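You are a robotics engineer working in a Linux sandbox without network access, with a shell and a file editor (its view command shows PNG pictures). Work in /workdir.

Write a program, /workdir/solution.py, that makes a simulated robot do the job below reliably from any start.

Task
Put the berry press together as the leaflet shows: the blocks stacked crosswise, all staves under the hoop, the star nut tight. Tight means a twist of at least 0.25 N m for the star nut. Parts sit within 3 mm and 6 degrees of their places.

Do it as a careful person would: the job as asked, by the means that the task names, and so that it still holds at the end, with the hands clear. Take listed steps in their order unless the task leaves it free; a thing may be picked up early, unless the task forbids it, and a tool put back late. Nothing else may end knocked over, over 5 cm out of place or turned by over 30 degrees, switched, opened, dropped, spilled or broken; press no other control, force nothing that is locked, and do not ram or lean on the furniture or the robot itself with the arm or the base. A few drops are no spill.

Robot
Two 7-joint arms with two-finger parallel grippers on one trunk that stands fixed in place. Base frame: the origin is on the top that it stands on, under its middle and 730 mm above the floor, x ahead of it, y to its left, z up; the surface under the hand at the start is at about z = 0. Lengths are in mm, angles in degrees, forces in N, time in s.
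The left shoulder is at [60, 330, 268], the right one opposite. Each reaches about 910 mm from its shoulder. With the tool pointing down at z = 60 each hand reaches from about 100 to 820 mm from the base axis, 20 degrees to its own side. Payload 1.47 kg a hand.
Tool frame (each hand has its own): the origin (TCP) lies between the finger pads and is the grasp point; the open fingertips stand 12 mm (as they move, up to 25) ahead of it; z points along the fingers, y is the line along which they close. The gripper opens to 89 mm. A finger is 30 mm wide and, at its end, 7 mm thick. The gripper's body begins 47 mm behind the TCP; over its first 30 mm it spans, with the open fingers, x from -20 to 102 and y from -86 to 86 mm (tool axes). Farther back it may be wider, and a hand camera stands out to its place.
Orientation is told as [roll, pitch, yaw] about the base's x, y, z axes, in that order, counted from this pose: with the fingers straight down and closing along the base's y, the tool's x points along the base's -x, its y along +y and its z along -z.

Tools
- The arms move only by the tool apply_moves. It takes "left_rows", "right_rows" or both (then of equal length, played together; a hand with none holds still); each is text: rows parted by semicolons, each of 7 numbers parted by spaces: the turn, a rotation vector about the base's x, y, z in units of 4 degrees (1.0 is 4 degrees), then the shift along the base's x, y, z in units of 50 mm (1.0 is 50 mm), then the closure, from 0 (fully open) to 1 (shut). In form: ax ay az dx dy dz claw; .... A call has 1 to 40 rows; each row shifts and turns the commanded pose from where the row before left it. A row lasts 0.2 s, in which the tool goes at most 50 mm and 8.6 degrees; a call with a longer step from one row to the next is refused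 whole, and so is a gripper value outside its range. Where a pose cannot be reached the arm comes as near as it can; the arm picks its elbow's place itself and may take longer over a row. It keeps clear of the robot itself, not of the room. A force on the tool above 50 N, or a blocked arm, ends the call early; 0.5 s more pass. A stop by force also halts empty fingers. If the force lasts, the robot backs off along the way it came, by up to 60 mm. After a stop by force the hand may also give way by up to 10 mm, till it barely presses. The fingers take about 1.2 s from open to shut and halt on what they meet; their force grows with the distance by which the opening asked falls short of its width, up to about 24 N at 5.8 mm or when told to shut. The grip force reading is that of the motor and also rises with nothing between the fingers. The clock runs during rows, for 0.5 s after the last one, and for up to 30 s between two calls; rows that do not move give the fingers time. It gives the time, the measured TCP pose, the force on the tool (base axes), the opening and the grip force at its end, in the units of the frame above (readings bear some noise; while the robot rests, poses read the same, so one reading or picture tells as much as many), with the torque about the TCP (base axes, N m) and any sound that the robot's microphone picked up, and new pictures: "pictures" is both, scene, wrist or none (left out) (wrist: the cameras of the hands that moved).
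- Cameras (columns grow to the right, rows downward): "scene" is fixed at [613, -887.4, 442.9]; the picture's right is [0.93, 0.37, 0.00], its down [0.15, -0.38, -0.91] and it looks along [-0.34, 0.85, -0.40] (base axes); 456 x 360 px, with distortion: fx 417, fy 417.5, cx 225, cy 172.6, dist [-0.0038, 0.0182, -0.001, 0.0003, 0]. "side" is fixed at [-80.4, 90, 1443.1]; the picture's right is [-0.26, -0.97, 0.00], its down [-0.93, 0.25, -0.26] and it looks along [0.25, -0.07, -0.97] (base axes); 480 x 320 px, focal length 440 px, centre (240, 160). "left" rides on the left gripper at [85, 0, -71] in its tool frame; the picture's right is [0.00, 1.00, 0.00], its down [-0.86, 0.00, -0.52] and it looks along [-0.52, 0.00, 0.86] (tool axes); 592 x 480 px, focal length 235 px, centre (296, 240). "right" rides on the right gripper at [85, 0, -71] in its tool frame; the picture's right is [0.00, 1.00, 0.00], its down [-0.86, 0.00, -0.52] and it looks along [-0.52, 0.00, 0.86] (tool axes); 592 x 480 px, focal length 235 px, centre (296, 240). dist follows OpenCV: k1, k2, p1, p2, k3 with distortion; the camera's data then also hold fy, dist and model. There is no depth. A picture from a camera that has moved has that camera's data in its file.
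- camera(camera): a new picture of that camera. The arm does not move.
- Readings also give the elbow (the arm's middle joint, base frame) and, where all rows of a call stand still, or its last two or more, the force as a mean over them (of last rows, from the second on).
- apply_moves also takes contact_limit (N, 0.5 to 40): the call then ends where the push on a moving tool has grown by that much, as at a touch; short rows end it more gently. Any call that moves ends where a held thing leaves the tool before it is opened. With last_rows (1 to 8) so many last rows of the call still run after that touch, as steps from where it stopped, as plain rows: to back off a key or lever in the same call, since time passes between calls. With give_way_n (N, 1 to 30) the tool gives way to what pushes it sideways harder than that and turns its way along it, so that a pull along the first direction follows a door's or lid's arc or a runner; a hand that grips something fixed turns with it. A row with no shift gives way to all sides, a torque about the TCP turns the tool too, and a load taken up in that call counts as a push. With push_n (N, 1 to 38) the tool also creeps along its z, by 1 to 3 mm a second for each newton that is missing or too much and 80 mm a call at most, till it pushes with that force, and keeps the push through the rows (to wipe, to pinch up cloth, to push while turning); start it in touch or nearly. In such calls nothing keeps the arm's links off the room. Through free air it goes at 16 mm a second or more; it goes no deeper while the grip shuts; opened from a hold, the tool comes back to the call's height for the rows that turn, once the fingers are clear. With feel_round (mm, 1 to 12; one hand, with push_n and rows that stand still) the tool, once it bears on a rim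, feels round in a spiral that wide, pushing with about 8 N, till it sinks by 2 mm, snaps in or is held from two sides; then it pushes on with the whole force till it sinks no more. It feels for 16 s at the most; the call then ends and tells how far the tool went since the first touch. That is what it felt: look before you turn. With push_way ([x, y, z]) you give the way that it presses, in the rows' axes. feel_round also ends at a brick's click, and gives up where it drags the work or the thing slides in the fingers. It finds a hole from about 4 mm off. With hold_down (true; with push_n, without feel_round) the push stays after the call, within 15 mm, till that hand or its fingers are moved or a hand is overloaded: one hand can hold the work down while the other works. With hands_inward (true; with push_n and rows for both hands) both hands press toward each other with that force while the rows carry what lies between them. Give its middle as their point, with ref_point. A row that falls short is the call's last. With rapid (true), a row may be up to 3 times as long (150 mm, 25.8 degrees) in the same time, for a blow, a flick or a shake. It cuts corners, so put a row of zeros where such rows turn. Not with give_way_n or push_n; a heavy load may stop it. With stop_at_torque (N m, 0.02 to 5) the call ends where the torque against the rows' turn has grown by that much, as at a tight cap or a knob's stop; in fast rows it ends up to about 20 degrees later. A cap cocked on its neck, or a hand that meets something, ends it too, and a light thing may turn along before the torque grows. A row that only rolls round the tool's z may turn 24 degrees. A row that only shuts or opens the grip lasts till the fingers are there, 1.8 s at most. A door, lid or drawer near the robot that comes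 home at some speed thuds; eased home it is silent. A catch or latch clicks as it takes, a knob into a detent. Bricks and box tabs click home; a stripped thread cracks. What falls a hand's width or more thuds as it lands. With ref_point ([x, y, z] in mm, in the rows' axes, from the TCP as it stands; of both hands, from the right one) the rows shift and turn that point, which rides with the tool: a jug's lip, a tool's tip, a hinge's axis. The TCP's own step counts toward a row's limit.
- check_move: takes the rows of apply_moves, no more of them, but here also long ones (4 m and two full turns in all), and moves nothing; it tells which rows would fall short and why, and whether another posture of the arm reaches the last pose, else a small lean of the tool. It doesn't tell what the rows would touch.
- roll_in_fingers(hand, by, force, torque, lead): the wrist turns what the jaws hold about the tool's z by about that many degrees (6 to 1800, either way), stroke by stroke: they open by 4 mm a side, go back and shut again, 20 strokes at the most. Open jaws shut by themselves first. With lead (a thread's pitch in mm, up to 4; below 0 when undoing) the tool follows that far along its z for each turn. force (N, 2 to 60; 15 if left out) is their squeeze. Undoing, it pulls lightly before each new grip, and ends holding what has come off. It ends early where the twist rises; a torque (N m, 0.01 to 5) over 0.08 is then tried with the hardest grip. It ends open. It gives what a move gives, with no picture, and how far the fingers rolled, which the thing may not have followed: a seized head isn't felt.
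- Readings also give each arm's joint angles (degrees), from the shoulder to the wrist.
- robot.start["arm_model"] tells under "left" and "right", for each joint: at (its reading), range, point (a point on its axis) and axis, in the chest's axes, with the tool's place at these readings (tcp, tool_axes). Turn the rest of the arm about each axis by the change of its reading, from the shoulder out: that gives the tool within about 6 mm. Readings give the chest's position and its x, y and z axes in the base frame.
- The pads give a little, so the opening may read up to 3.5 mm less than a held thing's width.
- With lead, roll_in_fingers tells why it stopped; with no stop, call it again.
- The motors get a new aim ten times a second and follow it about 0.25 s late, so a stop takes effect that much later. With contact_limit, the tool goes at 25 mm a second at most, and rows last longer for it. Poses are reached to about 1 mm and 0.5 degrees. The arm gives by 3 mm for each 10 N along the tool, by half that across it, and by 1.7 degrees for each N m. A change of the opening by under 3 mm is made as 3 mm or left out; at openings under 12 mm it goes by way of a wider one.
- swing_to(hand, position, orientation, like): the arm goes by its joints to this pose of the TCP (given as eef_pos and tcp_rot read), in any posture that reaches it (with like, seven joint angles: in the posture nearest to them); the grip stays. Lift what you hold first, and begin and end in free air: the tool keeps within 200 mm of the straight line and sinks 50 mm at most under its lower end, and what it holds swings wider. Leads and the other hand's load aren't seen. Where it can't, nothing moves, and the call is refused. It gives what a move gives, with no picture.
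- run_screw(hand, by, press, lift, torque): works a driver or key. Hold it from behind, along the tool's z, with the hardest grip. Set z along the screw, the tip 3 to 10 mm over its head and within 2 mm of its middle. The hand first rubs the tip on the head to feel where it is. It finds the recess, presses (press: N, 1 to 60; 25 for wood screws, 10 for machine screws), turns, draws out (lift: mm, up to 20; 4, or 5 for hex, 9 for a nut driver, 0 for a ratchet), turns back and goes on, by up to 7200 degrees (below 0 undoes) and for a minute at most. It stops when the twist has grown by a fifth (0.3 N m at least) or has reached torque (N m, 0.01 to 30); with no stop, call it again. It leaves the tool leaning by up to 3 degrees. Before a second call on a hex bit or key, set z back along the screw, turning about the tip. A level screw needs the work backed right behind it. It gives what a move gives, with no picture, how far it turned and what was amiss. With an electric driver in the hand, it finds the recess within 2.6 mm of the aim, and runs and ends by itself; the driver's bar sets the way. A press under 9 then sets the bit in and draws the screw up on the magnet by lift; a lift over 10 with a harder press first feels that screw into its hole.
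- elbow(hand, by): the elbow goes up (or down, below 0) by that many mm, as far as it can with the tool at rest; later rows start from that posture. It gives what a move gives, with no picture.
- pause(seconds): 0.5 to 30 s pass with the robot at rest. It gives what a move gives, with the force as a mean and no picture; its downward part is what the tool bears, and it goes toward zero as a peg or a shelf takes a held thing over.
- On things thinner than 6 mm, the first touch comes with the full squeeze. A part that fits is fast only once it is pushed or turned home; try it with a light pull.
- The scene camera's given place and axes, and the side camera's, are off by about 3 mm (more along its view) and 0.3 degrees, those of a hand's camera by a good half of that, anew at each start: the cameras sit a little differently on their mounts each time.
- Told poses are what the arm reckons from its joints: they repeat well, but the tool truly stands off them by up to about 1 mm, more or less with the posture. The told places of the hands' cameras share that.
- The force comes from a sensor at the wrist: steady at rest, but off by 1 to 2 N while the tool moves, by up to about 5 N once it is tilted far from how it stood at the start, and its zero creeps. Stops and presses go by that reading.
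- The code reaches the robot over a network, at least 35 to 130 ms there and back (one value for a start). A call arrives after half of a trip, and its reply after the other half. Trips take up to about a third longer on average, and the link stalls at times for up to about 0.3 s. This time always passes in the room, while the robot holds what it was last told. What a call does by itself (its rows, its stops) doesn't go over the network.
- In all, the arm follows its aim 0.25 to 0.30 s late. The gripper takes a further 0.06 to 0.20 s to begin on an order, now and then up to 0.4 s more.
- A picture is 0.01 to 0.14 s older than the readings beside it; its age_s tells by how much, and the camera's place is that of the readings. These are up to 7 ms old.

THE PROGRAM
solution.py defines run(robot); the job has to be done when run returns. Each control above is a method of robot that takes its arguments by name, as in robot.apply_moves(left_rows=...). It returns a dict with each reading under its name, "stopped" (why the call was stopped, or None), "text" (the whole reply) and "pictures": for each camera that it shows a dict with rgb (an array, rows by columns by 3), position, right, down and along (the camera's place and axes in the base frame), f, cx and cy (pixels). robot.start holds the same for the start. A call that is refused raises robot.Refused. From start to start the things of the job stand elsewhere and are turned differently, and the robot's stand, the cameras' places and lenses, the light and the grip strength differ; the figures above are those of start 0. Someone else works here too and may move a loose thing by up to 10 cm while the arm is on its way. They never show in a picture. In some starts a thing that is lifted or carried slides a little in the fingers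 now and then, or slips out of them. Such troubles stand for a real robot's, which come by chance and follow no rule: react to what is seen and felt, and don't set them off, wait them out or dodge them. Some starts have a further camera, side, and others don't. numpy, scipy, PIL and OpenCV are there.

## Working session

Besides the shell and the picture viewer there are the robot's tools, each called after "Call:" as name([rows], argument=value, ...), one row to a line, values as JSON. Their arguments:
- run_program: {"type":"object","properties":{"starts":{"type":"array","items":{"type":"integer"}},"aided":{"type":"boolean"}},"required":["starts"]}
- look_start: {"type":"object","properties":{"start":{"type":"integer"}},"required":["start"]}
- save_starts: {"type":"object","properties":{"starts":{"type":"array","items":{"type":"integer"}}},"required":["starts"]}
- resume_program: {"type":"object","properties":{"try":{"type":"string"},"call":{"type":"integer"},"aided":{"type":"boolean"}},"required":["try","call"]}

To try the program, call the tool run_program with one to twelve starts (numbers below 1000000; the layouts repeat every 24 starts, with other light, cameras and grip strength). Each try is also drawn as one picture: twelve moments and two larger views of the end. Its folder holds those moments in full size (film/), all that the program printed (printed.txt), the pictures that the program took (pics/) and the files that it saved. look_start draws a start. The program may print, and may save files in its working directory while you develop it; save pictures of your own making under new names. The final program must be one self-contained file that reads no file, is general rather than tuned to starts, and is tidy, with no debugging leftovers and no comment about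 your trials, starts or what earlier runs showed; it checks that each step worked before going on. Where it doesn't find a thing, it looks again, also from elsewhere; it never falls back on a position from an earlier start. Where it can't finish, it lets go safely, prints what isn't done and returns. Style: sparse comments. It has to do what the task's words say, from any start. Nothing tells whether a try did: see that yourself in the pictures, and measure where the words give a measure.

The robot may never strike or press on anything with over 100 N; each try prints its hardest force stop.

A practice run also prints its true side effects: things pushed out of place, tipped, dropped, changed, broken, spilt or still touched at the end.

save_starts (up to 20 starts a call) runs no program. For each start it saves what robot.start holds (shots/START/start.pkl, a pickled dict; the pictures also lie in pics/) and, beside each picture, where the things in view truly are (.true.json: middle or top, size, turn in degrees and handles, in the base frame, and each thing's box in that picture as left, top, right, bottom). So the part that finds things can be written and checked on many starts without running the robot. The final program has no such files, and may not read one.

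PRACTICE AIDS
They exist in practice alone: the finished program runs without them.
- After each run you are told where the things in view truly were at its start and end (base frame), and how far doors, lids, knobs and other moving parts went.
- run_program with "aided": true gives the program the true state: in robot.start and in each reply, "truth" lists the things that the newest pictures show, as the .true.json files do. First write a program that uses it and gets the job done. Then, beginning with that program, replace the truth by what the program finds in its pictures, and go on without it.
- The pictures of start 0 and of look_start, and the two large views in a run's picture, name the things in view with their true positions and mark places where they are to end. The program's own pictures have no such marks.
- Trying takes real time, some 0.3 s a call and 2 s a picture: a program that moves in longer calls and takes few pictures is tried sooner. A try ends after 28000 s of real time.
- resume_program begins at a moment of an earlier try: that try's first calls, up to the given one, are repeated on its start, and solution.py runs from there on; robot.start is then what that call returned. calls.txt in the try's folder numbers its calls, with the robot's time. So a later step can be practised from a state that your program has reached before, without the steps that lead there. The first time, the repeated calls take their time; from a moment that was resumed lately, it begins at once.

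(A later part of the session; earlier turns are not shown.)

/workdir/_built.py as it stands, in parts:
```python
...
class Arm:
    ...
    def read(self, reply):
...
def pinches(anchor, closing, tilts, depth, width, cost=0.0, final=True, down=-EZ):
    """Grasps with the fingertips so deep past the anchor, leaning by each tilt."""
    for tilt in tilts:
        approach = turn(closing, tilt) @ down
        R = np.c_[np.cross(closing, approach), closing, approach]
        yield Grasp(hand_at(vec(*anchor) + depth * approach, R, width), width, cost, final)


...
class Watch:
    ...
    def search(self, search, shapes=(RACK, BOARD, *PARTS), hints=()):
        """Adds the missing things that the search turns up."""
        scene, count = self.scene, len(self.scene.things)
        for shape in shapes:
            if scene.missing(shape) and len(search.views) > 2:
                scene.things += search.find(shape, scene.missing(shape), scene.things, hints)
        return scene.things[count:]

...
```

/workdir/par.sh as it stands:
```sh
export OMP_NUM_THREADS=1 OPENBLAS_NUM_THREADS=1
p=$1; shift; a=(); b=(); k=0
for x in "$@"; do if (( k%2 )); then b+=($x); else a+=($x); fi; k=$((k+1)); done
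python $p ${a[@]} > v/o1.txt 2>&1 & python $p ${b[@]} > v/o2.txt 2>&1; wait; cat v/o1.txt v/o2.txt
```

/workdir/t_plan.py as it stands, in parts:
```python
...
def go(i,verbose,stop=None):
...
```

```bash
cd /workdir && cat > t_grasp.py <<'E'
import glob,re,sys,collections
rows=[]
for f in sorted(glob.glob('runs/*/log.txt')):
    r=f.split('/')[1]
    if int(r[:3])<int(sys.argv[1]): continue
    L=open(f).read().split('\n')
    for i,l in enumerate(L):
        m=re.search(r'PLAN .*?s (half plate|block|stave|strainer|thrust disc|hoop|star nut) \(.* t([\d.]+) sc.*cost ([\d.]+) ([\d.]+) ([\d.]+) w ([\d.]+) op ([\d.]+) .*tilt (\d+) (\d+)',l)
        if not m: continue
        ops=[];seen=False;res='?'
        for k in L[i+1:i+40]:
            if ' refine ' in k: seen=True
            elif seen and '. apply' in k: ops.append((float(re.search(r'op ([\d.]+)',k).group(1)),k))
            if 'TROUBLE' in k: res='trouble';break
            if '  load ' in k: res='ok';break
        if len(ops)>=2: rows.append((m.group(1),float(m.group(4)),float(m.group(6)),int(m.group(8)),float(m.group(2)),res,ops[1][0],r,l[:4],'limit' in ops[1][1],len(ops)))
C=collections.defaultdict(list)
for x in rows: C[x[:3]].append(x)
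for k,v in sorted(C.items()):
    bad=[x for x in v if not -5<x[6]-x[2]<3]
    import numpy as np
    good=[x[6] for x in v if x not in bad]
    print(k,len(v),'missed',len(bad),'op',np.percentile(good,(0,50,100)).round(1) if good else '', 'later trouble',sum(x[5]=='trouble' for x in v if x not in bad))
    for x in bad: print('      ',x[3:])
E
python3 t_grasp.py 35; grep -l 'passed its limit' runs/0[3-9]*/log.txt
```

```text
('block', 0.0, 22.0) 38 missed 0 op [21.8 22.  22.1] later trouble 2
('block', 0.0, 74.0) 238 missed 0 op [73.8 74.  74.2] later trouble 6
('block', 1.5, 22.0) 14 missed 0 op [21.9 22.  22.1] later trouble 0
('block', 1.5, 74.0) 157 missed 0 op [73.8 74.  74.5] later trouble 8
('block', 1.8, 22.0) 30 missed 0 op [21.8 22.  22.1] later trouble 1
('block', 2.0, 26.0) 27 missed 0 op [25.8 26.  26.1] later trouble 1
('block', 3.3, 22.0) 13 missed 0 op [21.9 22.  22.1] later trouble 1
('block', 6.0, 26.0) 4 missed 0 op [25.9 26.  26.1] later trouble 3
('block', 7.1, 22.0) 1 missed 0 op [21.9 21.9 21.9] later trouble 0
('block', 8.6, 22.0) 12 missed 0 op [21.9 22.  22.1] later trouble 1
('half plate', 0.0, 48.3) 169 missed 8 op [46.6 47.2 47.7] later trouble 11
       (7, 7.1, 'trouble', 0.0, '038_start15', ' 231', False, 3)
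       (0, 0.0, 'trouble', 0.0, '038_start15', ' 276', False, 3)
       (0, 0.0, 'trouble', 0.0, '045_start46', ' 190', False, 3)
       (0, 0.0, 'trouble', 0.0, '047_start74', ' 123', False, 3)
       (0, 0.0, 'trouble', 0.0, '050_start123', ' 125', False, 3)
       (0, 0.0, 'trouble', 0.0, '050_start82', ' 229', False, 3)
       (0, 0.0, 'trouble', 0.0, '051_start87', ' 123', False, 3)
       (0, 0.0, 'trouble', 0.0, '051_start96', ' 152', False, 3)
('half plate', 1.0, 50.0) 5 missed 0 op [50. 50. 50.] later trouble 0
('half plate', 9.0, 48.3) 29 missed 9 op [46.6 47.2 47.6] later trouble 2
       (21, 20.5, 'trouble', 17.7, '039_start20', ' 243', False, 3)
       (12, 0.0, 'trouble', 0.0, '051_start87', ' 212', True, 3)
       (11, 0.0, 'trouble', 25.2, '052_start105', ' 219', False, 3)
       (11, 0.0, 'trouble', 0.0, '052_start111', ' 145', False, 3)
       (11, 0.0, 'trouble', 14.8, '054_start129', ' 140', False, 3)
       (12, 0.0, 'trouble', 20.8, '054_start129', ' 231', False, 3)
       (11, 0.0, 'trouble', 0.0, '054_start129', ' 319', True, 3)
       (11, 0.0, 'trouble', 25.5, '054_start129', ' 381', False, 3)
       (17, 17.4, 'trouble', 0.0, '054_start129', ' 583', False, 3)
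('hoop', 0.0, 23.0) 83 missed 6 op [21.1 22.  22.1] later trouble 17
       (0, 0.0, 'trouble', 5.5, '051_start97', ' 702', False, 3)
       (0, 0.0, 'trouble', 6.0, '051_start97', ' 788', False, 3)
       (0, 0.0, 'trouble', 6.0, '051_start97', ' 850', False, 3)
       (0, 0.0, 'trouble', 6.0, '051_start97', ' 918', False, 3)
       (0, 0.0, 'trouble', 6.0, '051_start97', '1004', False, 3)
       (0, 0.0, 'trouble', 5.5, '051_start97', '1066', False, 3)
('star nut', 0.0, 44.0) 78 missed 3 op [43.  43.2 43.6] later trouble 32
       (0, 0.1, '?', 64.8, '047_start67', ' 999', False, 5)
       (0, 0.0, '?', 64.9, '047_start71', ' 696', False, 5)
       (0, 0.1, '?', 64.6, '047_start73', ' 724', False, 5)
('star nut', 2.0, 26.0) 4 missed 0 op [26.8 27.  27.9] later trouble 1
('star nut', 2.0, 44.0) 3 missed 0 op [43.2 43.2 43.2] later trouble 0
('star nut', 2.0, 49.5) 14 missed 0 op [48.8 49.9 50.1] later trouble 4
('star nut', 4.0, 47.0) 3 missed 0 op [48. 48. 48.] later trouble 2
('stave', 0.0, 12.0) 766 missed 0 op [11.8 12.  12.4] later trouble 33
('stave', 2.0, 12.0) 49 missed 0 op [11.8 12.  12.2] later trouble 1
('stave', 2.0, 31.0) 7 missed 0 op [30.7 30.8 31.2] later trouble 0
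('stave', 3.0, 12.0) 24 missed 0 op [11.8 12.  12.2] later trouble 1
('stave', 3.0, 31.0) 49 missed 4 op [30.7 30.8 31.4] later trouble 3
       (30, 90.0, 'trouble', 0.0, '052_start112', '1087', False, 3)
       (30, 90.0, 'trouble', 0.0, '052_start112', '1598', False, 3)
       (12, 107.2, 'trouble', 0.0, '054_start126', '1028', False, 3)
       (17, 76.5, 'trouble', 0.0, '054_start126', '1506', False, 3)
('stave', 4.0, 31.0) 102 missed 0 op [30.7 30.8 31.7] later trouble 6
('stave', 6.0, 31.0) 3 missed 2 op [30.8 30.8 30.8] later trouble 1
       (29, 91.9, 'trouble', 21.8, '051_start88', '2042', False, 3)
       (30, 90.0, 'trouble', 0.0, '052_start112', '2636', False, 3)
('strainer', 0.0, 21.0) 103 missed 6 op [19.2 20.4 20.9] later trouble 15
       (30, 0.0, 'trouble', 0.0, '035_start19', ' 100', False, 3)
       (29, 0.0, 'trouble', 0.0, '045_start48', ' 104', False, 3)
       (29, 0.0, 'trouble', 0.0, '047_start66', ' 100', False, 3)
       (30, 0.0, 'trouble', 0.0, '047_start67', ' 102', False, 3)
       (30, 0.0, 'trouble', 0.0, '050_start78', ' 102', False, 3)
       (30, 0.0, 'trouble', 0.0, '054_start118', '  98', False, 3)
('thrust disc', 0.0, 58.0) 85 missed 3 op [55.9 57.5 58.1] later trouble 13
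       (0, 0.0, 'trouble', 10.2, '047_start73', ' 267', False, 3)
       (0, 0.0, 'trouble', 0.0, '051_start92', ' 377', False, 3)
       (9, 9.2, 'trouble', 0.0, '051_start92', ' 869', False, 3)
('thrust disc', 3.0, 58.0) 3 missed 0 op [57.3 57.6 57.6] later trouble 1
runs/031_start9/log.txt
runs/051_start87/log.txt
runs/054_start129/log.txt
```

```bash
cd /workdir && awk '($1>=148 && $1<=151)||($1>=239 && $1<=242)||($1>=388 && $1<=391)||($1>=467&&$1<=640)' runs/054_start129/log.txt | grep -v 'op 88\.\|press moved' | cut -c1-200 | head -70
```

```text
 148   238  414    refine half plate (225.9 481.7 15.9) y-153.2 t0.0 sc0.67L moved (-0.1 0.8 -0.0) 0.3  
 149   242  417       . apply l (255.4 496.8 41.7) (0.1 12.1 27.1) F (-0.1 0.4 0.0) op 70.5 j7 171 
 150   244  423       . apply l (258.5 503.9 51.2) (0.3 11.1 26.9) F (-3.4 9.9 17.0) op 14.8 j7 170 
 151   246  429       . apply l (258.3 503.7 50.6) (0.1 11.4 26.9) F (0.1 0.5 0.1) op 70.5 j7 170 
 151   246  429 TROUBLE could not make out or take hold of: half plate
 151   246  429 FIND ([array([225.85, 481.7 ,  15.87])],) 0
 239   344  531    refine half plate (234.8 469.0 15.8) y-143.9 t0.0 sc0.66L moved (-0.1 1.2 -0.1) 0.4  
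 240   347  533       . apply l (261.0 488.3 41.7) (-0.1 -12.2 -143.9) F (-0.4 0.0 0.5) op 69.9 j7 -1 
 241   349  539       . apply l (263.2 495.0 50.9) (-0.3 -11.4 -143.8) F (-8.2 8.9 19.8) op 20.8 j7 -1 
 242   352  544       . apply l (263.2 495.3 50.8) (-0.4 -11.4 -143.9) F (-0.2 0.1 0.6) op 70.5 j7 -1 
 242   352  544 TROUBLE could not make out or take hold of: half plate
 242   352  544 FIND ([array([234.82, 469.01,  15.82])],) 1
 388   495  677    refine half plate (250.2 448.1 15.9) y-143.1 t0.0 sc0.70L moved (-0.2 0.2 -0.1) 0.7  
 389   498  679       . apply l (275.2 468.2 41.7) (0.2 12.0 37.0) F (-0.4 0.3 0.9) op 56.7 j7 -173 
 390   500  684       . apply l (277.0 473.8 50.4) (0.2 11.8 37.2) F (-10.0 10.9 23.3) op 25.5 j7 -173 
 391   503  691       . apply l (276.8 473.8 50.8) (0.3 11.9 37.2) F (0.2 -0.3 0.5) op 57.2 j7 -173 
 391   503  691 TROUBLE could not make out or take hold of: half plate
 391   503  691 FIND ([array([250.16, 448.13,  15.87])],) 0
 467   588  782    refine stave (314.0 345.2 57.9) y179.7 t0.0 sc0.53L moved (0.1 0.1 0.0) 0.3  True
 467   588  782   CHECK stave (314.0 345.2 57.9) y179.7 t0.0 sc0.53L aside   
 467   588  782 PLAN half plates 0.3s half plate (256.0 438.4 15.8) y-146.3 t0.0 sc0.85L left final to (289.8 75.6 49.9) gap 10.2 2.8 cost 7.6 9.0 12.5 w 48.3 op 70.3 60.3 tilt 12 12
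 469   589  783       . apply l (314.0 345.5 193.0) (-0.1 0.4 179.8) F (-0.4 -0.1 0.3) op 23.9 j7 -4 
 470   591  785       . apply l (314.1 345.5 192.9) (-0.1 0.4 179.8) F (-0.6 -0.1 -0.3) op 69.7 j7 -4 
 471   595  788       . swing l (282.3 457.2 202.0) (-0.1 12.0 33.8) F (0.0 -0.1 0.2) op 69.7 j7 -170 
 474   600  792       . apply l (282.9 457.1 92.0) (0.0 12.1 33.8) F (-0.5 -0.2 0.6) op 69.7 j7 -171 
 475   600  794    refine half plate (256.1 439.0 15.8) y-145.5 t0.0 sc0.68L moved (-0.2 0.4 -0.0) 0.8  
 476   604  796       . apply l (282.7 457.9 41.5) (0.0 12.1 34.3) F (-0.1 0.2 0.2) op 69.7 j7 -174 
 477   606  802       . apply l (283.0 458.0 41.8) (-0.1 12.1 34.3) F (-0.1 0.3 0.5) op 47.3 j7 -174 
 479   607  806       . apply l (282.6 457.9 65.7) (0.0 12.0 34.3) F (-0.4 0.1 -0.5) op 47.3 j7 -172 
 480   609  808       . apply l (282.2 424.4 65.3) (0.0 12.1 34.3) F (-0.4 0.0 -0.4) op 47.3 j7 -167 
 481   611  810       . apply l (281.8 423.9 202.6) (0.0 12.1 34.3) F (0.2 0.1 -0.5) op 47.3 j7 -165 
 482   615  816       . swing l (346.4 254.9 258.7) (-1.1 -11.0 153.1) F (0.1 0.2 -0.3) op 47.3 j7 -8 
 483   619  820       . swing l (264.7 42.6 202.5) (0.0 11.8 -90.1) F (-0.1 -0.4 -0.6) op 47.3 j7 151 
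 485   619  821    load half plate (263.2 76.2 176.3) y90.3 t0.3 sc0.51L in hand (0.8 -0.8 0.2) (-0.0 0.0 -0.2) 
 486   624  827       . apply l (264.3 41.8 96.7) (-0.3 12.0 -90.2) F (-0.2 -0.3 -0.3) op 47.3 j7 153 
 487   624  827    load half plate (262.3 75.9 70.4) y89.9 t0.2 sc0.48L in hand (0.3 -0.3 0.3) (-0.0 0.0 0.3) 
 488   625  828       . apply l (264.5 41.7 96.8) (-0.4 12.1 -90.2) F (-0.1 -0.4 -0.3) op 47.3 j7 153 
 489   627  834       . apply l (267.0 41.8 90.2) (-0.1 12.0 -90.1) F (-0.2 0.1 0.2) op 0.0 j7 153 stopped in row 6 (left hand): the held thing left the tool
 489   627  834   LOWER the half plate has slipped out calls 1 height 16.6 side (0.0 0.0)
 489   627  834 TROUBLE the half plate has slipped out
 490   628  837       . apply l (267.1 41.5 90.4) (-0.1 11.9 -90.1) F (0.1 -0.2 0.2) op 0.0 j7 153 
 490   628  837 FIND ([array([265.18,  75.54,  64.02])],) 1
 492   630  840       . apply l (267.2 41.3 196.9) (-0.1 11.9 -90.1) F (-0.1 -0.4 -0.2) op 0.0 j7 150 
 494   633  843       . apply l (218.3 469.2 221.4) (0.0 40.0 -30.2) F (0.0 0.0 0.2) op 0.0 j7 156 
 583   701  938 AUDIT 5
 583   701  940    refine half plate (315.5 75.3 47.9) y-89.4 t0.2 sc0.61L moved (0.3 0.4 0.0) 0.6  True
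 583   701  940    refine half plate (261.8 82.9 54.2) y73.4 t17.4 sc0.70 moved (0.0 -0.0 -0.0) 0.2  True
 583   701  940      half plate (261.8 82.9 54.2) y73.4 t17.4 sc0.70 LOOSE  
 583   701  940 SURVEY  ['(1.4 0.2 1.4 -2.0 0.9 1.3)', '(-0.9 0.2 2.2 0.6 0.4 -0.7)'] missing []
 583   701  940      half plate (261.8 82.9 54.2) y73.4 t17.4 sc0.70 
 583   701  946 PLAN half plates 5.8s half plate (261.8 82.9 54.2) y73.4 t17.4 sc0.70 right final to (289.3 75.8 49.9) gap -0.3 2.2 cost 34.8 9.0 13.6 w 48.3 op 70.3 60.3 tilt 17 12
 585   711  954       . apply r (270.3 -469.6 350.3) (0.0 0.1 80.1) F (0.2 0.2 0.4) op 69.9 j7 66 
 586   714  957       . swing r (251.6 118.1 211.3) (16.7 -6.3 -110.2) F (-0.3 -0.5 0.7) op 69.9 j7 11 
 589   719  961       . apply r (250.3 118.3 130.0) (16.7 -6.2 -110.2) F (-0.6 -0.7 0.8) op 69.9 j7 14 
 590   719  962    refine half plate (262.7 82.0 54.4) y73.3 t17.3 sc0.55 moved (0.9 -1.0 0.2) 0.2  
 591   723  965       . apply r (265.2 113.1 82.5) (16.7 -6.3 -110.2) F (-0.6 -0.6 1.0) op 69.9 j7 15 
 592   725  972       . apply r (266.7 113.2 84.7) (16.8 -6.6 -110.0) F (-2.7 -0.6 -0.9) op 0.0 j7 15 stopped in row 1 (right hand): the held thing left the tool
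 593   726  974       . apply r (270.1 113.9 86.6) (17.0 -6.1 -110.4) F (-0.6 -0.8 0.7) op 70.5 j7 15 
 593   726  974 TROUBLE could not make out or take hold of: half plate
 593   726  974 FIND ([array([262.72,  81.95,  54.42])],) 2
 595   728  975       . apply r (270.0 113.2 202.5) (16.9 -6.1 -110.5) F (-0.4 -1.0 0.3) op 70.5 j7 10 
 595   728  975 SURVEY the right hand did not get through ['(1.4 0.2 1.4 -2.0 0.9 1.3)', '(-0.9 0.2 2.2 0.6 0.4 -0.7)'] missing []
 595   728  975 TROUBLE in recover the right hand did not get through
 595   728  975 FIND ([array([262.72,  81.95,  54.42])],) 0
 596   731  978       . swing r (269.7 -469.6 349.9) (-0.1 -0.1 80.2) F (0.2 0.2 0.2) op 70.5 j7 66 
 625   760 1004       . apply r (268.7 -409.6 224.1) (0.1 35.1 -0.1) F (0.8 2.2 -0.6) op 70.5 j7 155 
```

```bash
cd /workdir && grep 'passed its limit' runs/051_start87/log.txt runs/031_start9/log.txt | cut -c1-230; cat > /tmp/tp_plate.py <<'E'
import sys,os; sys.path.insert(0,'/workdir')
import t_plan
from t_plan import *
mode=os.environ['MODE']
def grasps():
    for side, closing in itertools.product((1, -1), (EY, -EY)):
        yield from pinches((28 * side, 25, 10), closing, [0], 0, 48.3)
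        if mode=='old': yield from pinches((28 * side, 25, 11.4), closing, [12 * side * closing[1]], 0, 48.3, 9)
        if mode=='six': yield from pinches((28 * side, 25, 9.9), closing, [6 * side * closing[1]], 0, 48.3, 9)
        yield from pinches((0, 25.5, 10), closing, [20 * side], 0, 50, 1, False)
GRASPS[PLATE][:]=grasps()
STAGES[2:]=[]
for i in sys.argv[1:]: t_plan.go(int(i),False)
E
for m in old none; do echo == $m; MODE=$m ./par.sh /tmp/tp_plate.py $(seq 0 23) | sort -n | cut -c1-250; done
```

```text
runs/051_start87/log.txt: 223   323  457       . apply r (308.9 381.3 51.3) (0.2 -12.4 84.9) F (-0.2 0.6 0.1) op 0.0 j7 162 stopped in row 1 (right hand): the force on the tool passed its limit at 50 N (the readings are from after
runs/031_start9/log.txt:1038  1514 1814       . apply l (553.8 158.2 264.1) (-3.7 16.0 14.6) F (1.4 1.0 2.7) op 88.8 j7 -152 stopped in row 3 (left hand): the force on the tool passed its limit at 69 N (the readings are from after
== old
0 1s (fly 0) moves 3 swings 9  stL7 haL9 haR11[in 59 at 31]
1 1s (fly 0) moves 3 swings 10  stR6 haL9 haR10[in 26 at 31]
2 5s (fly 0) moves 3 swings 10  stL7 haL9 SHOVE(left [35. -3. -0.] gap 27.4 cost 24 tilt 44) haR14[in 38 at 31]
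3 1s (fly 0) moves 3 swings 10  stL7 haL8 haR9
4 1s (fly 0) moves 3 swings 11  stL7 haR9 haL14[in 94 at 22]
5 1s (fly 0) moves 3 swings 11  stL7 haR9 haL13[edge 97 up]
6 1s (fly 0) moves 3 swings 9  stL7 haL9[in 63 at 31] haR21
7 1s (fly 0) moves 3 swings 10  stL7 haL8[edge 91 up] haR11
8 9s (fly 0) moves 4 swings 11  stL7 SHOVE(left [-35.   0.  -0.] gap 5.0 cost 33 tilt 45) haL8 haL22*[in 72 at 57] haR14
9 1s (fly 0) moves 3 swings 8  stL8 haL11 haL32[in 75 at 32]
10 3s (fly 0) moves 3 swings 8  stL8 haL11 SHOVE(left [28. 35. -0.] gap 13.4 cost 9 tilt 45) haL29[in 86 at 31]
11 1s (fly 0) moves 3 swings 11  stL7 haR9 haL14[in 63 at 31]
12 1s (fly 0) moves 3 swings 10  stL7 haL9 haR9
13 1s (fly 0) moves 3 swings 11  stL7 haR12 haL14[in 100 at 48]
14 1s (fly 0) moves 3 swings 10  stL7 haL9 haR10[in 54 at 31]
15 1s (fly 0) moves 3 swings 10  stL7 haL8 haR32[in 55 at 31]
16 1s (fly 1) moves 3 swings 12  stL7 haR12 haL33[in 42 at 97]
17 1s (fly 0) moves 3 swings 8  stL7 haL8 haL30[in 84 at 32]
18 1s (fly 0) moves 3 swings 9  stL7 haL9 haR10
19 1s (fly 0) moves 4 swings 11  stL7 haL22[edge 105 up] haL12*[in 21 at 31] haR11
20 1s (fly 0) moves 3 swings 10  stL7 haL8 haR9
21 1s (fly 0) moves 3 swings 8  stL7 haL8 haL17[in 59 at 31]
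22 1s (fly 0) moves 3 swings 10  stL7 haR9 haL9
23 1s (fly 0) moves 4 swings 11  stR7 haL10 haL14*[in 56 at 57] haL14
== none
0 0s (fly 0) moves 3 swings 9  stL7 haL9 haR11[in 59 at 31]
1 1s (fly 0) moves 3 swings 10  stR6 haL9 haR10[in 26 at 31]
2 4s (fly 0) moves 3 swings 10  stL7 haL9 SHOVE(left [35. -3. -0.] gap 27.4 cost 24 tilt 44) haR14[in 38 at 31]
3 1s (fly 0) moves 3 swings 10  stL7 haL8 haR9
4 1s (fly 0) moves 3 swings 11  stL7 haR9 haL14[in 94 at 22]
5 1s (fly 0) moves 3 swings 11  stL7 haR9 haL13[edge 97 up]
6 1s (fly 0) moves 4 swings 11  stL7 haL9[in 63 at 31] haR5* haR13
7 1s (fly 0) moves 3 swings 10  stL7 haL8[edge 91 up] haR11
8 6s (fly 0) moves 4 swings 11  stL7 SHOVE(left [-35.   0.  -0.] gap 5.0 cost 33 tilt 45) haL8 haL22*[in 72 at 57] haR14
9 1s (fly 0) moves 4 swings 11  stL8 haL11 haL27*[in 75 at 32] haR20
10 3s (fly 0) moves 4 swings 11  stL8 haL11 SHOVE(left [28. 35. -0.] gap 13.4 cost 9 tilt 45) haL17*[in 86 at 31] haR9
11 1s (fly 0) moves 3 swings 11  stL7 haR9 haL14[in 63 at 31]
12 1s (fly 0) moves 3 swings 10  stL7 haL9 haR9
13 1s (fly 0) moves 3 swings 11  stL7 haR12 haL14[in 100 at 48]
14 1s (fly 0) moves 3 swings 10  stL7 haL9 haR10[in 54 at 31]
15 1s (fly 0) moves 4 swings 12  stL7 haL8 haL13*[in 55 at 31] haR15
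16 1s (fly 1) moves 4 swings 13  stL7 haR12 haR2*[in 42 at 57] haR13
17 1s (fly 0) moves 3 swings 9  stL7 haL8 haR41[edge 84 up]
18 0s (fly 0) moves 3 swings 9  stL7 haL9 haR10
19 1s (fly 0) moves 4 swings 11  stL7 haL22[edge 105 up] haL12*[in 21 at 31] haR11
20 1s (fly 0) moves 3 swings 10  stL7 haL8 haR9
21 0s (fly 0) moves 3 swings 8  stL7 haL8 haL17[in 59 at 31]
22 0s (fly 0) moves 3 swings 10  stL7 haR9 haL9
23 1s (fly 0) moves 4 swings 11  stR7 haL10 haL14*[in 56 at 57] haL14
```

```bash
cd /workdir && cat solution.py && wc -l src/*.py && grep -n "def plate_grasps" -A32 src/f_plan.py
```

```text
exec(open('/workdir/harness.py').read())
ST['limit']=14; ST['back']=4
def run(robot): main(robot)
   110 src/a_base.py
   203 src/b_arm.py
   216 src/c_shapes.py
   293 src/d_vision.py
   256 src/e_search.py
   463 src/f_plan.py
   107 src/g_scene.py
   110 src/h_pilot.py
   288 src/i_watch.py
   328 src/j_job.py
  2374 total
43:def plate_grasps():
44-    for side, closing in itertools.product((1, -1), (EY, -EY)):
45-        yield from pinches((28 * side, 25, 10), closing, [0], 0, 48.3)
46-        yield from pinches((28 * side, 25, 11.4), closing, [12 * side * closing[1]], 0, 48.3, 9)
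47-        yield from pinches((0, 25.5, 10), closing, [20 * side], 0, 50, 1, False)
48-
49-
50-def plate_shoves():
51-    """A finger's corner set into the notch, or shut fingers set by the rim, each with the way that it pushes."""
52-    for closing, anchor in itertools.product((EY, -EY), ((0, 33.5, 29.6), (0, 37, 31.6))):
53-        for grasp in pinches(anchor, closing, (45, -45), 15, 54, anchor[1] / 2):
54-            yield grasp, 35 * EY
55-    for a, side, (tilt, radius) in itertools.product((25, 90, 155), (1, -1), ((0, 71), (30, 77), (45, 85))):
56-        for grasp in pinches(polar(radius, a, 10), polar(side, a - 90), [side * tilt], 0, 0):
57-            yield grasp, polar(-45, a)
58-
59-
60-def nut_grasps():
61-    yield from pinches((0, 0, 32), EY, [0], 0, 44)
62-    for closing, across, width in ((EY, EX, 44), (EX, EY, 49.5)):
63-        yield from pinches((0, 0, 38), closing, both_ways(20, 30, 45, 60, 90), 9, width, 2, False)
64-        yield from pinches((0, 0, 12), closing, both_ways(120, 135, 150, 180), 2, 26, 2, False)
65-        for end in (EZ, -EZ):
66-            yield from pinches((0, 0, 23.5), end, (0, 15), 3, NUT_HEIGHT, 4, False, across)
67-
68-
69-def spins(step):
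70-    return [Pose(R=turn(EZ, yaw)) for yaw in range(0, 360, step)]
71-
72-
73-def flips(height):
74-    return [Pose(), Pose(height * EZ, turn(EY, 180))]
75-
```

```bash
cd /workdir && cat src/f_plan.py
```

```text
# ---------------------------------------------------------------- grasps

class Grasp:
    """The hand's pose in a thing's frame. A final grasp may also set the thing into the press."""

    def __init__(self, pose, width, cost=0.0, final=True):
        self.pose, self.width, self.cost, self.final = pose, width, cost, final


def pinches(anchor, closing, tilts, depth, width, cost=0.0, final=True, down=-EZ):
    """Grasps with the fingertips so deep past the anchor, leaning by each tilt."""
    for tilt in tilts:
        approach = turn(closing, tilt) @ down
        R = np.c_[np.cross(closing, approach), closing, approach]
        yield Grasp(hand_at(vec(*anchor) + depth * approach, R, width), width, cost, final)


def both_ways(*values):
    return sorted({sign * value for value in values for sign in (1, -1)})


def stave_grasps():
    yield from pinches((0, 0, 39), EY, [0], 11, 12)
    yield from pinches((0, 0, 39), EY, both_ways(12, 24), 11, 12, 2)
    for z, cost in ((28, 2), (12, 3), (40, 5)):
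        yield from pinches((0, 0, z), EY, both_ways(30, 45, 60, 90), 4, 12, cost, False)
        yield from pinches((0, 0, z), EX, both_ways(0, 15, 30, 45), 4, 31, cost, False)
        for tilt in both_ways(30, 45, 60, 90):
            above = (13.5 * np.cos(np.radians(tilt)) - 3.5) * np.sign(tilt)
            yield from pinches((0, -above, z), EX, [tilt], 0, 31, cost + 1, False)


def block_grasps():
    for depth, cost in ((3, 0), (-2, 1.5)):
        yield from pinches((0, 0, 0), EX, both_ways(0, 15, 30, 45, 60), depth, 74, cost)
        for x in both_ways(0, 12, 24):
            yield from pinches((x, 0, 0), EY, both_ways(0, 15, 30, 45), depth, 22, cost + (x / 9) ** 2, abs(x) < 20)
    for x, side in itertools.product(both_ways(0, 20), (1, -1)):
        yield from pinches((x, 0, 0), EZ, both_ways(0, 20, 40), -1, 26, 2, False, side * EY)
        yield from pinches((x, -9 * side, 0), EZ, both_ways(40), 0, 26, 6, False, side * EY)


def plate_grasps():
    for side, closing in itertools.product((1, -1), (EY, -EY)):
        yield from pinches((28 * side, 25, 10), closing, [0], 0, 48.3)
        yield from pinches((28 * side, 25, 11.4), closing, [12 * side * closing[1]], 0, 48.3, 9)
        yield from pinches((0, 25.5, 10), closing, [20 * side], 0, 50, 1, False)


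def plate_shoves():
    """A finger's corner set into the notch, or shut fingers set by the rim, each with the way that it pushes."""
    for closing, anchor in itertools.product((EY, -EY), ((0, 33.5, 29.6), (0, 37, 31.6))):
        for grasp in pinches(anchor, closing, (45, -45), 15, 54, anchor[1] / 2):
            yield grasp, 35 * EY
    for a, side, (tilt, radius) in itertools.product((25, 90, 155), (1, -1), ((0, 71), (30, 77), (45, 85))):
        for grasp in pinches(polar(radius, a, 10), polar(side, a - 90), [side * tilt], 0, 0):
            yield grasp, polar(-45, a)


def nut_grasps():
    yield from pinches((0, 0, 32), EY, [0], 0, 44)
    for closing, across, width in ((EY, EX, 44), (EX, EY, 49.5)):
        yield from pinches((0, 0, 38), closing, both_ways(20, 30, 45, 60, 90), 9, width, 2, False)
        yield from pinches((0, 0, 12), closing, both_ways(120, 135, 150, 180), 2, 26, 2, False)
        for end in (EZ, -EZ):
            yield from pinches((0, 0, 23.5), end, (0, 15), 3, NUT_HEIGHT, 4, False, across)


def spins(step):
    return [Pose(R=turn(EZ, yaw)) for yaw in range(0, 360, step)]


def flips(height):
    return [Pose(), Pose(height * EZ, turn(EY, 180))]


GRASPS = {STRAINER: [*pinches((-2.6, 0, 12), EY, [30], 0, 21), *pinches((2.6, 0, 12), EY, [-30], 0, 21, 3)],
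          DISC: [*pinches((0, 0, 2.5), EY, [0], 0, 58),
                 *pinches((-6, 0, 7), EY, [20], 0, 58, 3), *pinches((6, 0, 7), EY, [-20], 0, 58, 3)],
          HOOP: [*pinches((0, 66, 2), EY, [0], 0, 23), *pinches((0, 66, 2), -EY, [0], 0, 23)],
          PLATE: [*plate_grasps()], BLOCK: [*block_grasps()], STAVE: [*stave_grasps()], NUT: [*nut_grasps()]}
SHOVES = {PLATE: [*plate_shoves()]}
DRAGS = {PLATE: [*pinches((0, 32, 19), EX, [0], 0, 0), *pinches((0, 32, 19), -EX, [0], 0, 0)]}
ROUND = (STRAINER, DISC, HOOP, NUT)
SPINS = {STRAINER: spins(15), PLATE: spins(360), BLOCK: spins(180), DISC: spins(15),
         STAVE: spins(180), HOOP: spins(12), NUT: spins(60)}
FLIPS = {PLATE: flips(16), BLOCK: flips(0), DISC: flips(10), STAVE: flips(0)}


def twins(thing):
    """All the poses in which the thing looks as it does."""
    return [thing.pose @ flip @ spin for flip in FLIPS.get(thing.shape, [Pose()]) for spin in SPINS[thing.shape]]


def misfit(thing, seat):
    """How far the thing is from a seat, in mm and in degrees."""
    pose = min(twins(thing), key=lambda twin: twin.gap(seat)[1])
    distance = norm(pose(thing.shape.middle) - seat(thing.shape.middle))
    return distance, angle(pose.R[:, 2], seat.R[:, 2]) if thing.shape in ROUND else pose.gap(seat)[1]


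# ---------------------------------------------------------------- planning

NEAR, CRUISE = 50.0, 168.0
STEEPEST, STEEPEST_IN_PRESS = 63.0, 35.0


def backed_off(hand, by=NEAR):
    """The hand drawn back as steeply as the thing between its fingers allows."""
    return hand.shifted(by * unit(EZ - hand.R[:, 1] * hand.R[2, 1]))


def raised(hand, carried=np.empty((0, 3))):
    """The hand lifted until it, and the points that it carries, pass over everything on the mat."""
    lowest = hand(np.r_[hand_corners(20).reshape(-1, 3), carried])[:, 2].min()
    return hand.shifted(EZ * max(0, CRUISE - lowest))


def hand_gap(points, hand, opening, offsets=np.zeros((1, 3))):
    """The least distance between the points and the hand, when that is shifted by each of the offsets."""
    middles, halves = hand_boxes(opening)
    points = points[norm(points[:, :2] - hand(vec(20, 0, -70))[:2]) < 170]
    local = hand.local(points - offsets[:, None]).reshape(-1, 3)
    low, high = (middles - halves).min(0) - 30, (middles + halves).max(0) + 30
    local = local[((local > low) & (local < high)).all(1)].astype(np.float32)
    gaps = [30.0]
    for middle, half in zip(middles.astype(np.float32), halves.astype(np.float32)):
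        near = local[np.abs(local[:, 2] - middle[2]) < half[2] + min(gaps)]
        gaps.append(box_distance(near - middle, half).min(initial=30))
    return min(gaps)


def steepest(pose):
    return STEEPEST_IN_PRESS if isinstance(pose, Goal) else STEEPEST


def crowding(gap, margin):
    return 25 * max(0, 1 - gap / (6 + 2 * margin)) ** 2


class Way:
    """A way down to a hand pose that has been checked for room."""

    def __init__(self, pose, grasp, cost):
        self.pose, self.grasp, self.cost = pose, grasp, cost
        self.hand = pose @ grasp.pose
        self.opening = self.gap = self.top = self.joints = None


class Move:
    def __init__(self, arm, thing, pick, put):
        self.arm, self.thing, self.pick, self.put = arm, thing, pick, put
        self.cost = pick.cost + pick.grasp.cost + put.cost


class Shove:
    def __init__(self, arm, thing, pick, by):
        self.arm, self.thing, self.pick, self.by = arm, thing, pick, by


class Drag:
    def __init__(self, arm, thing, pick, goal):
        self.arm, self.thing, self.pick, self.goal = arm, thing, pick, goal


class Space:
    """What one arm has to keep clear of."""

    def __init__(self, arm, points, scene):
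        self.arm, self.points, self.scene = arm, points, scene

    def tall(self):
        return cKDTree(self.points[self.points[:, 2] > 100])

    def ground_gap(self, hand, width):
        tip = reach(width)
        rounded = (-15, 4), (-12, 0), (0, 0), (12, 0), (15, 4)
        ends = [(x, side * (width / 2 + 3), tip - back) for x, back in rounded for side in (-1, 1)]
        points = hand(np.r_[ends, hand_corners(width)[2:].reshape(-1, 3)])
        return (points[:, 2] - self.scene.ground(points)).min()

    def gap(self, hand, width, opening):
        """The room round the open hand on its way down, and round the fingers as they close."""
        near = backed_off(hand)
        rise = np.arange(0, raised(near).t[2] - near.t[2] + 25, 25)
        offsets = np.r_[np.linspace(0, near.t - hand.t, 4, endpoint=False), near.t - hand.t + np.outer(rise, EZ)]
        return min(hand_gap(self.points, hand, opening, offsets), hand_gap(self.points, hand, width))

    def gap_along(self, path):
        """The least room round the hand and its load on a straight way through these poses."""
        steps = [a.toward(b, share) for a, b in zip(path, path[1:]) for share in np.linspace(0.1, 1, 10)]
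        load = cKDTree(self.points).query([step(self.arm.carried) for step in steps], distance_upper_bound=30)[0]
        return min(load.min(), *(hand_gap(self.points, step, self.arm.opening) for step in steps))

    def link_gap(self, joints):
        return self.tall.query(links(self.arm.chain.forward(joints)[2])[:, -8:])[0].min(1) - LINK_RADIUS

    def ways(self, poses, grasp, shape):
        """Those ways to these poses of a thing in which the hand points down enough."""
        ways = []
        for pose in poses:
            R = pose.R @ grasp.pose.R
            tilt = angle(R[:, 2], -EZ)
            if tilt < steepest(pose) and abs(R[2, 1]) < 0.45:
                way = Way(pose, grasp, tilt / 15 + (tilt / 50) ** 4 + 3 * max(0, -R[2, 0]) + 10 * abs(R[2, 1]))
                if self.ground_gap(way.hand, grasp.width) > 1.2 and not self.arm.shuns(way.hand):
                    way.top = raised(backed_off(way.hand), grasp.pose.local(shape.skin))
                    ways.append(way)
        return ways

    def within_reach(self, ways):
        if not ways:
            return []
        high, high_ok = self.arm.chain.solve([way.top for way in ways])
        low, low_ok = self.arm.chain.solve([way.hand for way in ways], high, 0)
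        gaps = self.link_gap(low)
        for way, joints, strain, gap in zip(ways, high, np.maximum(strains(high), strains(low)), gaps):
            from_column = norm((way.hand.t - self.arm.chain.points[0])[:2])
            way.joints = joints
            way.cost += strain + crowding(gap, 6) + 0.7 * max(0, 130 - from_column)
        ok = high_ok & low_ok & (gaps > 0) & (np.abs(high - low).max(1) < 70) & (low[:, 3] < 171)
        return sorted(itertools.compress(ways, ok), key=lambda way: way.cost)

    def clear(self, way, widenings, margin):
        """Chooses how far to open the fingers and adds the cost of that; false if there is no room."""
        best = np.inf
        for extra, cost in widenings:
            if cost < best:
                opening = min(FULL_OPENING, way.grasp.width + extra)
                gap = self.gap(way.hand, way.grasp.width, opening)
                if gap >= margin and cost + crowding(gap, margin) < best:
                    best, way.opening, way.gap = cost + crowding(gap, margin), opening, gap
        way.cost += best
        return np.isfinite(best)


def strains(joints):
    """A cost for postures near a joint's end, at full stretch or with the wrist straight."""
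    q = np.abs(joints)
    excess = np.c_[(q[:, 6] - 120) / 25, (q[:, 4] - 100) / 30, (q[:, 3] - 158) / 5,
                   (60 - q[:, 3]) / 12, (30 - joints[:, 5]) / 10]
    return np.sum(np.maximum(excess, 0) ** 2, 1) + q[:, 6] / 180 + q[:, 0] / 90


PICK_WIDENINGS = ((22, 0), (15, 1), (9, 5))
PUT_WIDENINGS = ((12, 0), (7, 1))


def best_put(space, shape, grasp, goals, margin):
    best = None
    for way in space.within_reach(space.ways(goals, grasp, shape)):
        if best and way.cost > best.cost - 1:
            break
        if space.clear(way, PUT_WIDENINGS, margin) and (not best or way.cost < best.cost):
            best = way
    return best


def best_move(space, thing, goals, grasps, margin, put_margin, limit):
    """The cheapest way for this arm to take the thing to one of the goals, if there is one under the limit."""
    poses, best, puts = twins(thing), None, {}
    grasps = [grasp for grasp in grasps
              if any((goal.R @ grasp.pose.R)[2, 2] < -np.cos(np.radians(steepest(goal))) for goal in goals)]
    picks = [way for grasp in grasps for way in space.ways(poses, grasp, thing.shape)]
    for pick in sorted(space.within_reach(picks), key=lambda way: way.cost + way.grasp.cost):
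        grasp = pick.grasp
        if pick.cost + grasp.cost + min((put.cost for put in puts.values() if put), default=0) > limit:
            break
        if puts.get(grasp, True) and space.clear(pick, PICK_WIDENINGS, margin) and pick.cost + grasp.cost < limit:
            if grasp not in puts:
                puts[grasp] = best_put(space, thing.shape, grasp, goals, put_margin)
            if puts[grasp] and pick.cost + grasp.cost + puts[grasp].cost < limit:
                best = Move(space.arm, thing, pick, puts[grasp])
                limit = best.cost - 0.5
    return best


def lying(R):
    """The nearest turn in which one of the thing's axes is upright."""
    k = np.abs(R[2]).argmax()
    axis = R[:, k] * np.sign(R[2, k])
    return turn(np.cross(axis, EZ), angle(axis, EZ)) @ R


def upright(thing):
    return max(twin.R[2, 2] for twin in twins(thing)) > 0.9


def resting(shape, spot, R):
    """The poses in which a shape that is turned by R, and then about the vertical, rests on a spot."""
    lift = spot - R @ shape.middle
    lift[2] = spot[2] - (shape.skin @ R[2]).min()
    return [Pose(lift, R).turned(turn(EZ, yaw), spot) for yaw in range(0, 360, 30)]


class Planner:
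    """Chooses the next thing to carry, and how."""

    def __init__(self, arms, scene):
        self.arms, self.scene = arms, scene

    def space(self, arm, without=(), self_gap=SELF_GAP):
        other, = (a for a in self.arms if a is not arm)
        skins = [thing.skin for thing in self.scene.things if thing not in without]
        return Space(arm, np.concatenate(skins + [other.home_skin(self_gap)]), self.scene)

    def spots(self, thing):
        """Free places on the mat, the roomiest and nearest first."""
        grid = self.scene.mat.pose(vec(*itertools.product(range(-120, 131, 10), range(-380, 381, 10), [MAT])))
        others = [t for t in self.scene.things if t is not thing and t.shape is not UNDERLAY]
        taken = np.concatenate([t.skin for t in others] + [[t.middle for t in others]])
        room = cKDTree(taken[:, :2]).query(grid[:, :2])[0] - np.abs(thing.shape.skin[:, :2]).max()
        liking = np.minimum(room, 65) - norm(grid - thing.middle) / 40
        liking[room < 10] = -np.inf
        spots = []
        while len(spots) < 6 and np.isfinite(liking.max()):
            spots.append(grid[liking.argmax()])
            liking[norm(grid - spots[-1]) < 100] = -np.inf
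        return spots

    def covering(self, thing, without=()):
        """The loose things that lie over this one."""
        points = thing.pose(thing.shape.core)
        return [other for other in self.scene.parts if other is not thing and other not in without
                and hidden(points + 300 * EZ, points, [other]).any()]

    def cheapest(self, things, goals, grasps, margins, without=()):
        best = None
        for thing in things:
            if self.covering(thing, without):
                continue
            for arm in sorted(self.arms, key=lambda arm: -arm.side * thing.middle[1]):
                space = self.space(arm, [thing, *without])
                best = best_move(space, thing, goals, grasps, *margins, best.cost - 0.5 if best else np.inf) or best
            if best and best.cost < 7:
                break
        return best

    def to_seat(self, things, goals, margin, without=()):
        grasps = [grasp for grasp in GRASPS[things[0].shape] if grasp.final]
        return self.cheapest(things, goals, grasps, (margin, 0.3), without)

    def aside(self, thing, margin, turns, goals=(), without=()):
        """A move to a free place; with goals, to one from which the thing can go on toward them."""
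        for R in turns:
            for spot in self.spots(thing):
                poses = resting(thing.shape, spot, R)
                for _ in range(3):
                    move = self.cheapest([thing], poses, GRASPS[thing.shape], (margin, 3), without)
                    if not move:
                        break
                    if not goals or self.goes_on(thing, move.put.pose, goals, without):
                        return move
                    poses = [pose for pose in poses if pose.gap(move.put.pose)[1] > 40]
        return None

    def goes_on(self, thing, pose, goals, without):
        real, thing.pose = thing.pose, pose
        if upright(thing):
            move = self.to_seat([thing], goals, 3, without)
        else:
            move = self.aside(thing, 3, [np.eye(3)], (), without)
        thing.pose = real
        return move and move.cost < 25

    @staticmethod
    def turns(thing):
        """The ways to put the thing down: upright, as it lies, or halfway round if it is upside down."""
        R = lying(thing.pose.R)
        if upright(thing):
            return [np.eye(3)]
        return [np.eye(3), turn(EX, 90) if R[2, 2] < -0.9 else R]

    def next_move(self, things, goals, margin):
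        """A move to a seat, or else one that makes it possible."""
        move = self.to_seat(things, goals, margin)
        if move and move.cost < 16:
            return move
        for thing in sorted(things, key=lambda thing: -thing.skin[:, 2].max()):
            if not upright(thing) and thing.moves < 6:
                turning = self.aside(thing, margin, [np.eye(3)], goals)
                if turning and (not move or turning.cost < move.cost):
                    return turning
        for thing in things:
            move = move or thing.moves < 6 and (self.make_room(thing, goals, margin) or self.shove(thing, margin))
        return move

    def shove(self, thing, margin):
        """A push along the ground that frees a thing which cannot be taken where it lies."""
        shoves = []
        for arm, (grasp, by) in itertools.product(self.arms, SHOVES.get(thing.shape, ()) if upright(thing) else ()):
            space = self.space(arm, [thing])
            for way in space.within_reach(space.ways(twins(thing), grasp, thing.shape)):
                step = way.pose.R @ by * (1, 1, 0)
                way.opening, way.gap = grasp.width, space.gap(way.hand, grasp.width, grasp.width)
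                free = cKDTree(space.points[space.points[:, 2] > MAT + 1]).query(thing.skin + step)[0].min()
                if min(way.gap, free - 3, space.gap(way.hand.shifted(step), grasp.width, grasp.width)) >= margin:
                    way.cost += grasp.cost + crowding(way.gap, margin)
                    shoves.append(Shove(arm, thing, way, step))
        return min(shoves, key=lambda shove: shove.pick.cost, default=None)

    def make_room(self, thing, goals, margin, depth=2):
        """A move that puts the thing aside, or one of those that stand in the way of that."""
        move = self.aside(thing, margin, self.turns(thing), goals)
        if move or not depth:
            return move
        neighbours = sorted((t for t in self.scene.parts if t is not thing and not t.seat and t.moves < 4),
                            key=lambda t: norm(t.middle - thing.middle))[:5]
        for without in [[t] for t in neighbours] + [neighbours + self.covering(thing)]:
            wanted = goals and self.to_seat([thing], goals, margin, without)
            wanted = wanted or self.aside(thing, margin, self.turns(thing), (), without)
            for blocker in self.blockers(wanted, margin) if wanted else ():
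                move = self.make_room(blocker, (), margin, depth - 1)
                if move:
                    return move
        return None

    def blockers(self, move, margin):
        def in_the_way(thing):
            space = Space(move.arm, thing.skin, self.scene)
            return any(space.gap(way.hand, way.grasp.width, way.opening) < margin + 3 for way in (move.pick, move.put))

        loose = [thing for thing in self.scene.parts if thing is not move.thing and not thing.seat]
        return self.covering(move.thing) + [thing for thing in loose if in_the_way(thing)]

    def clear_press(self, intruders, stage, margin):
        """A move that takes a stray part in the press to its seat, or out."""
        goals = self.scene.goals(stage)
        for thing in intruders:
            move = thing.shape is stage.shape and (
                self.drag(thing, goals, margin) or len(intruders) == 1 and self.to_seat([thing], goals, margin))
            move = move or self.aside(thing, margin, self.turns(thing))
            if move:
                return move
        return None

    def drag(self, thing, goals, margin):
        """A move that slides a part, which lies flat at the height of its seats, into the nearest of them."""
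        pose, goal = min(itertools.product(twins(thing), goals), key=lambda pair: pair[0].gap(pair[1])[1])
        level = flat(*pose.t[:2], goal.t[2] - goal.stage.drop, heading(pose.R[:, 0]))
        if np.greater(level.gap(pose), (3.5, 5)).any() or self.covering(thing):
            return None
        drags = []
        for arm, grasp in itertools.product(self.arms, DRAGS.get(thing.shape, ())):
            space = self.space(arm, [thing])
            drags += [Drag(arm, thing, way, goal) for way in space.within_reach(space.ways([level], grasp, thing.shape))
                      if space.clear(way, [(0, 0)], margin - 2)]
        return min(drags, key=lambda drag: drag.pick.cost, default=None)

    def put_down(self, arm, goals):
        """A way to put the load down as it now sits in the fingers: at a goal, or aside, or back where it lay."""
        thing, space, taken = arm.load, self.space(arm, [arm.load]), arm.taken
        grasp, hanging = Grasp(arm.hold.inv(), arm.width + 1), taken.hand @ arm.hold
        stances = (np.eye(3), 0), (lying(hanging.R), 0), (hanging.R, 6)
        places = [resting(thing.shape, spot + lift * EZ, R) for R, lift in stances for spot in self.spots(thing)]
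        for poses in [goals] + places:
            way = best_put(space, thing.shape, grasp, poses, 0.3)
            if way:
                return way
        way = Way(hanging, grasp, 0)
        way.opening, way.top, way.joints = taken.opening, taken.top, taken.joints
        return way
```

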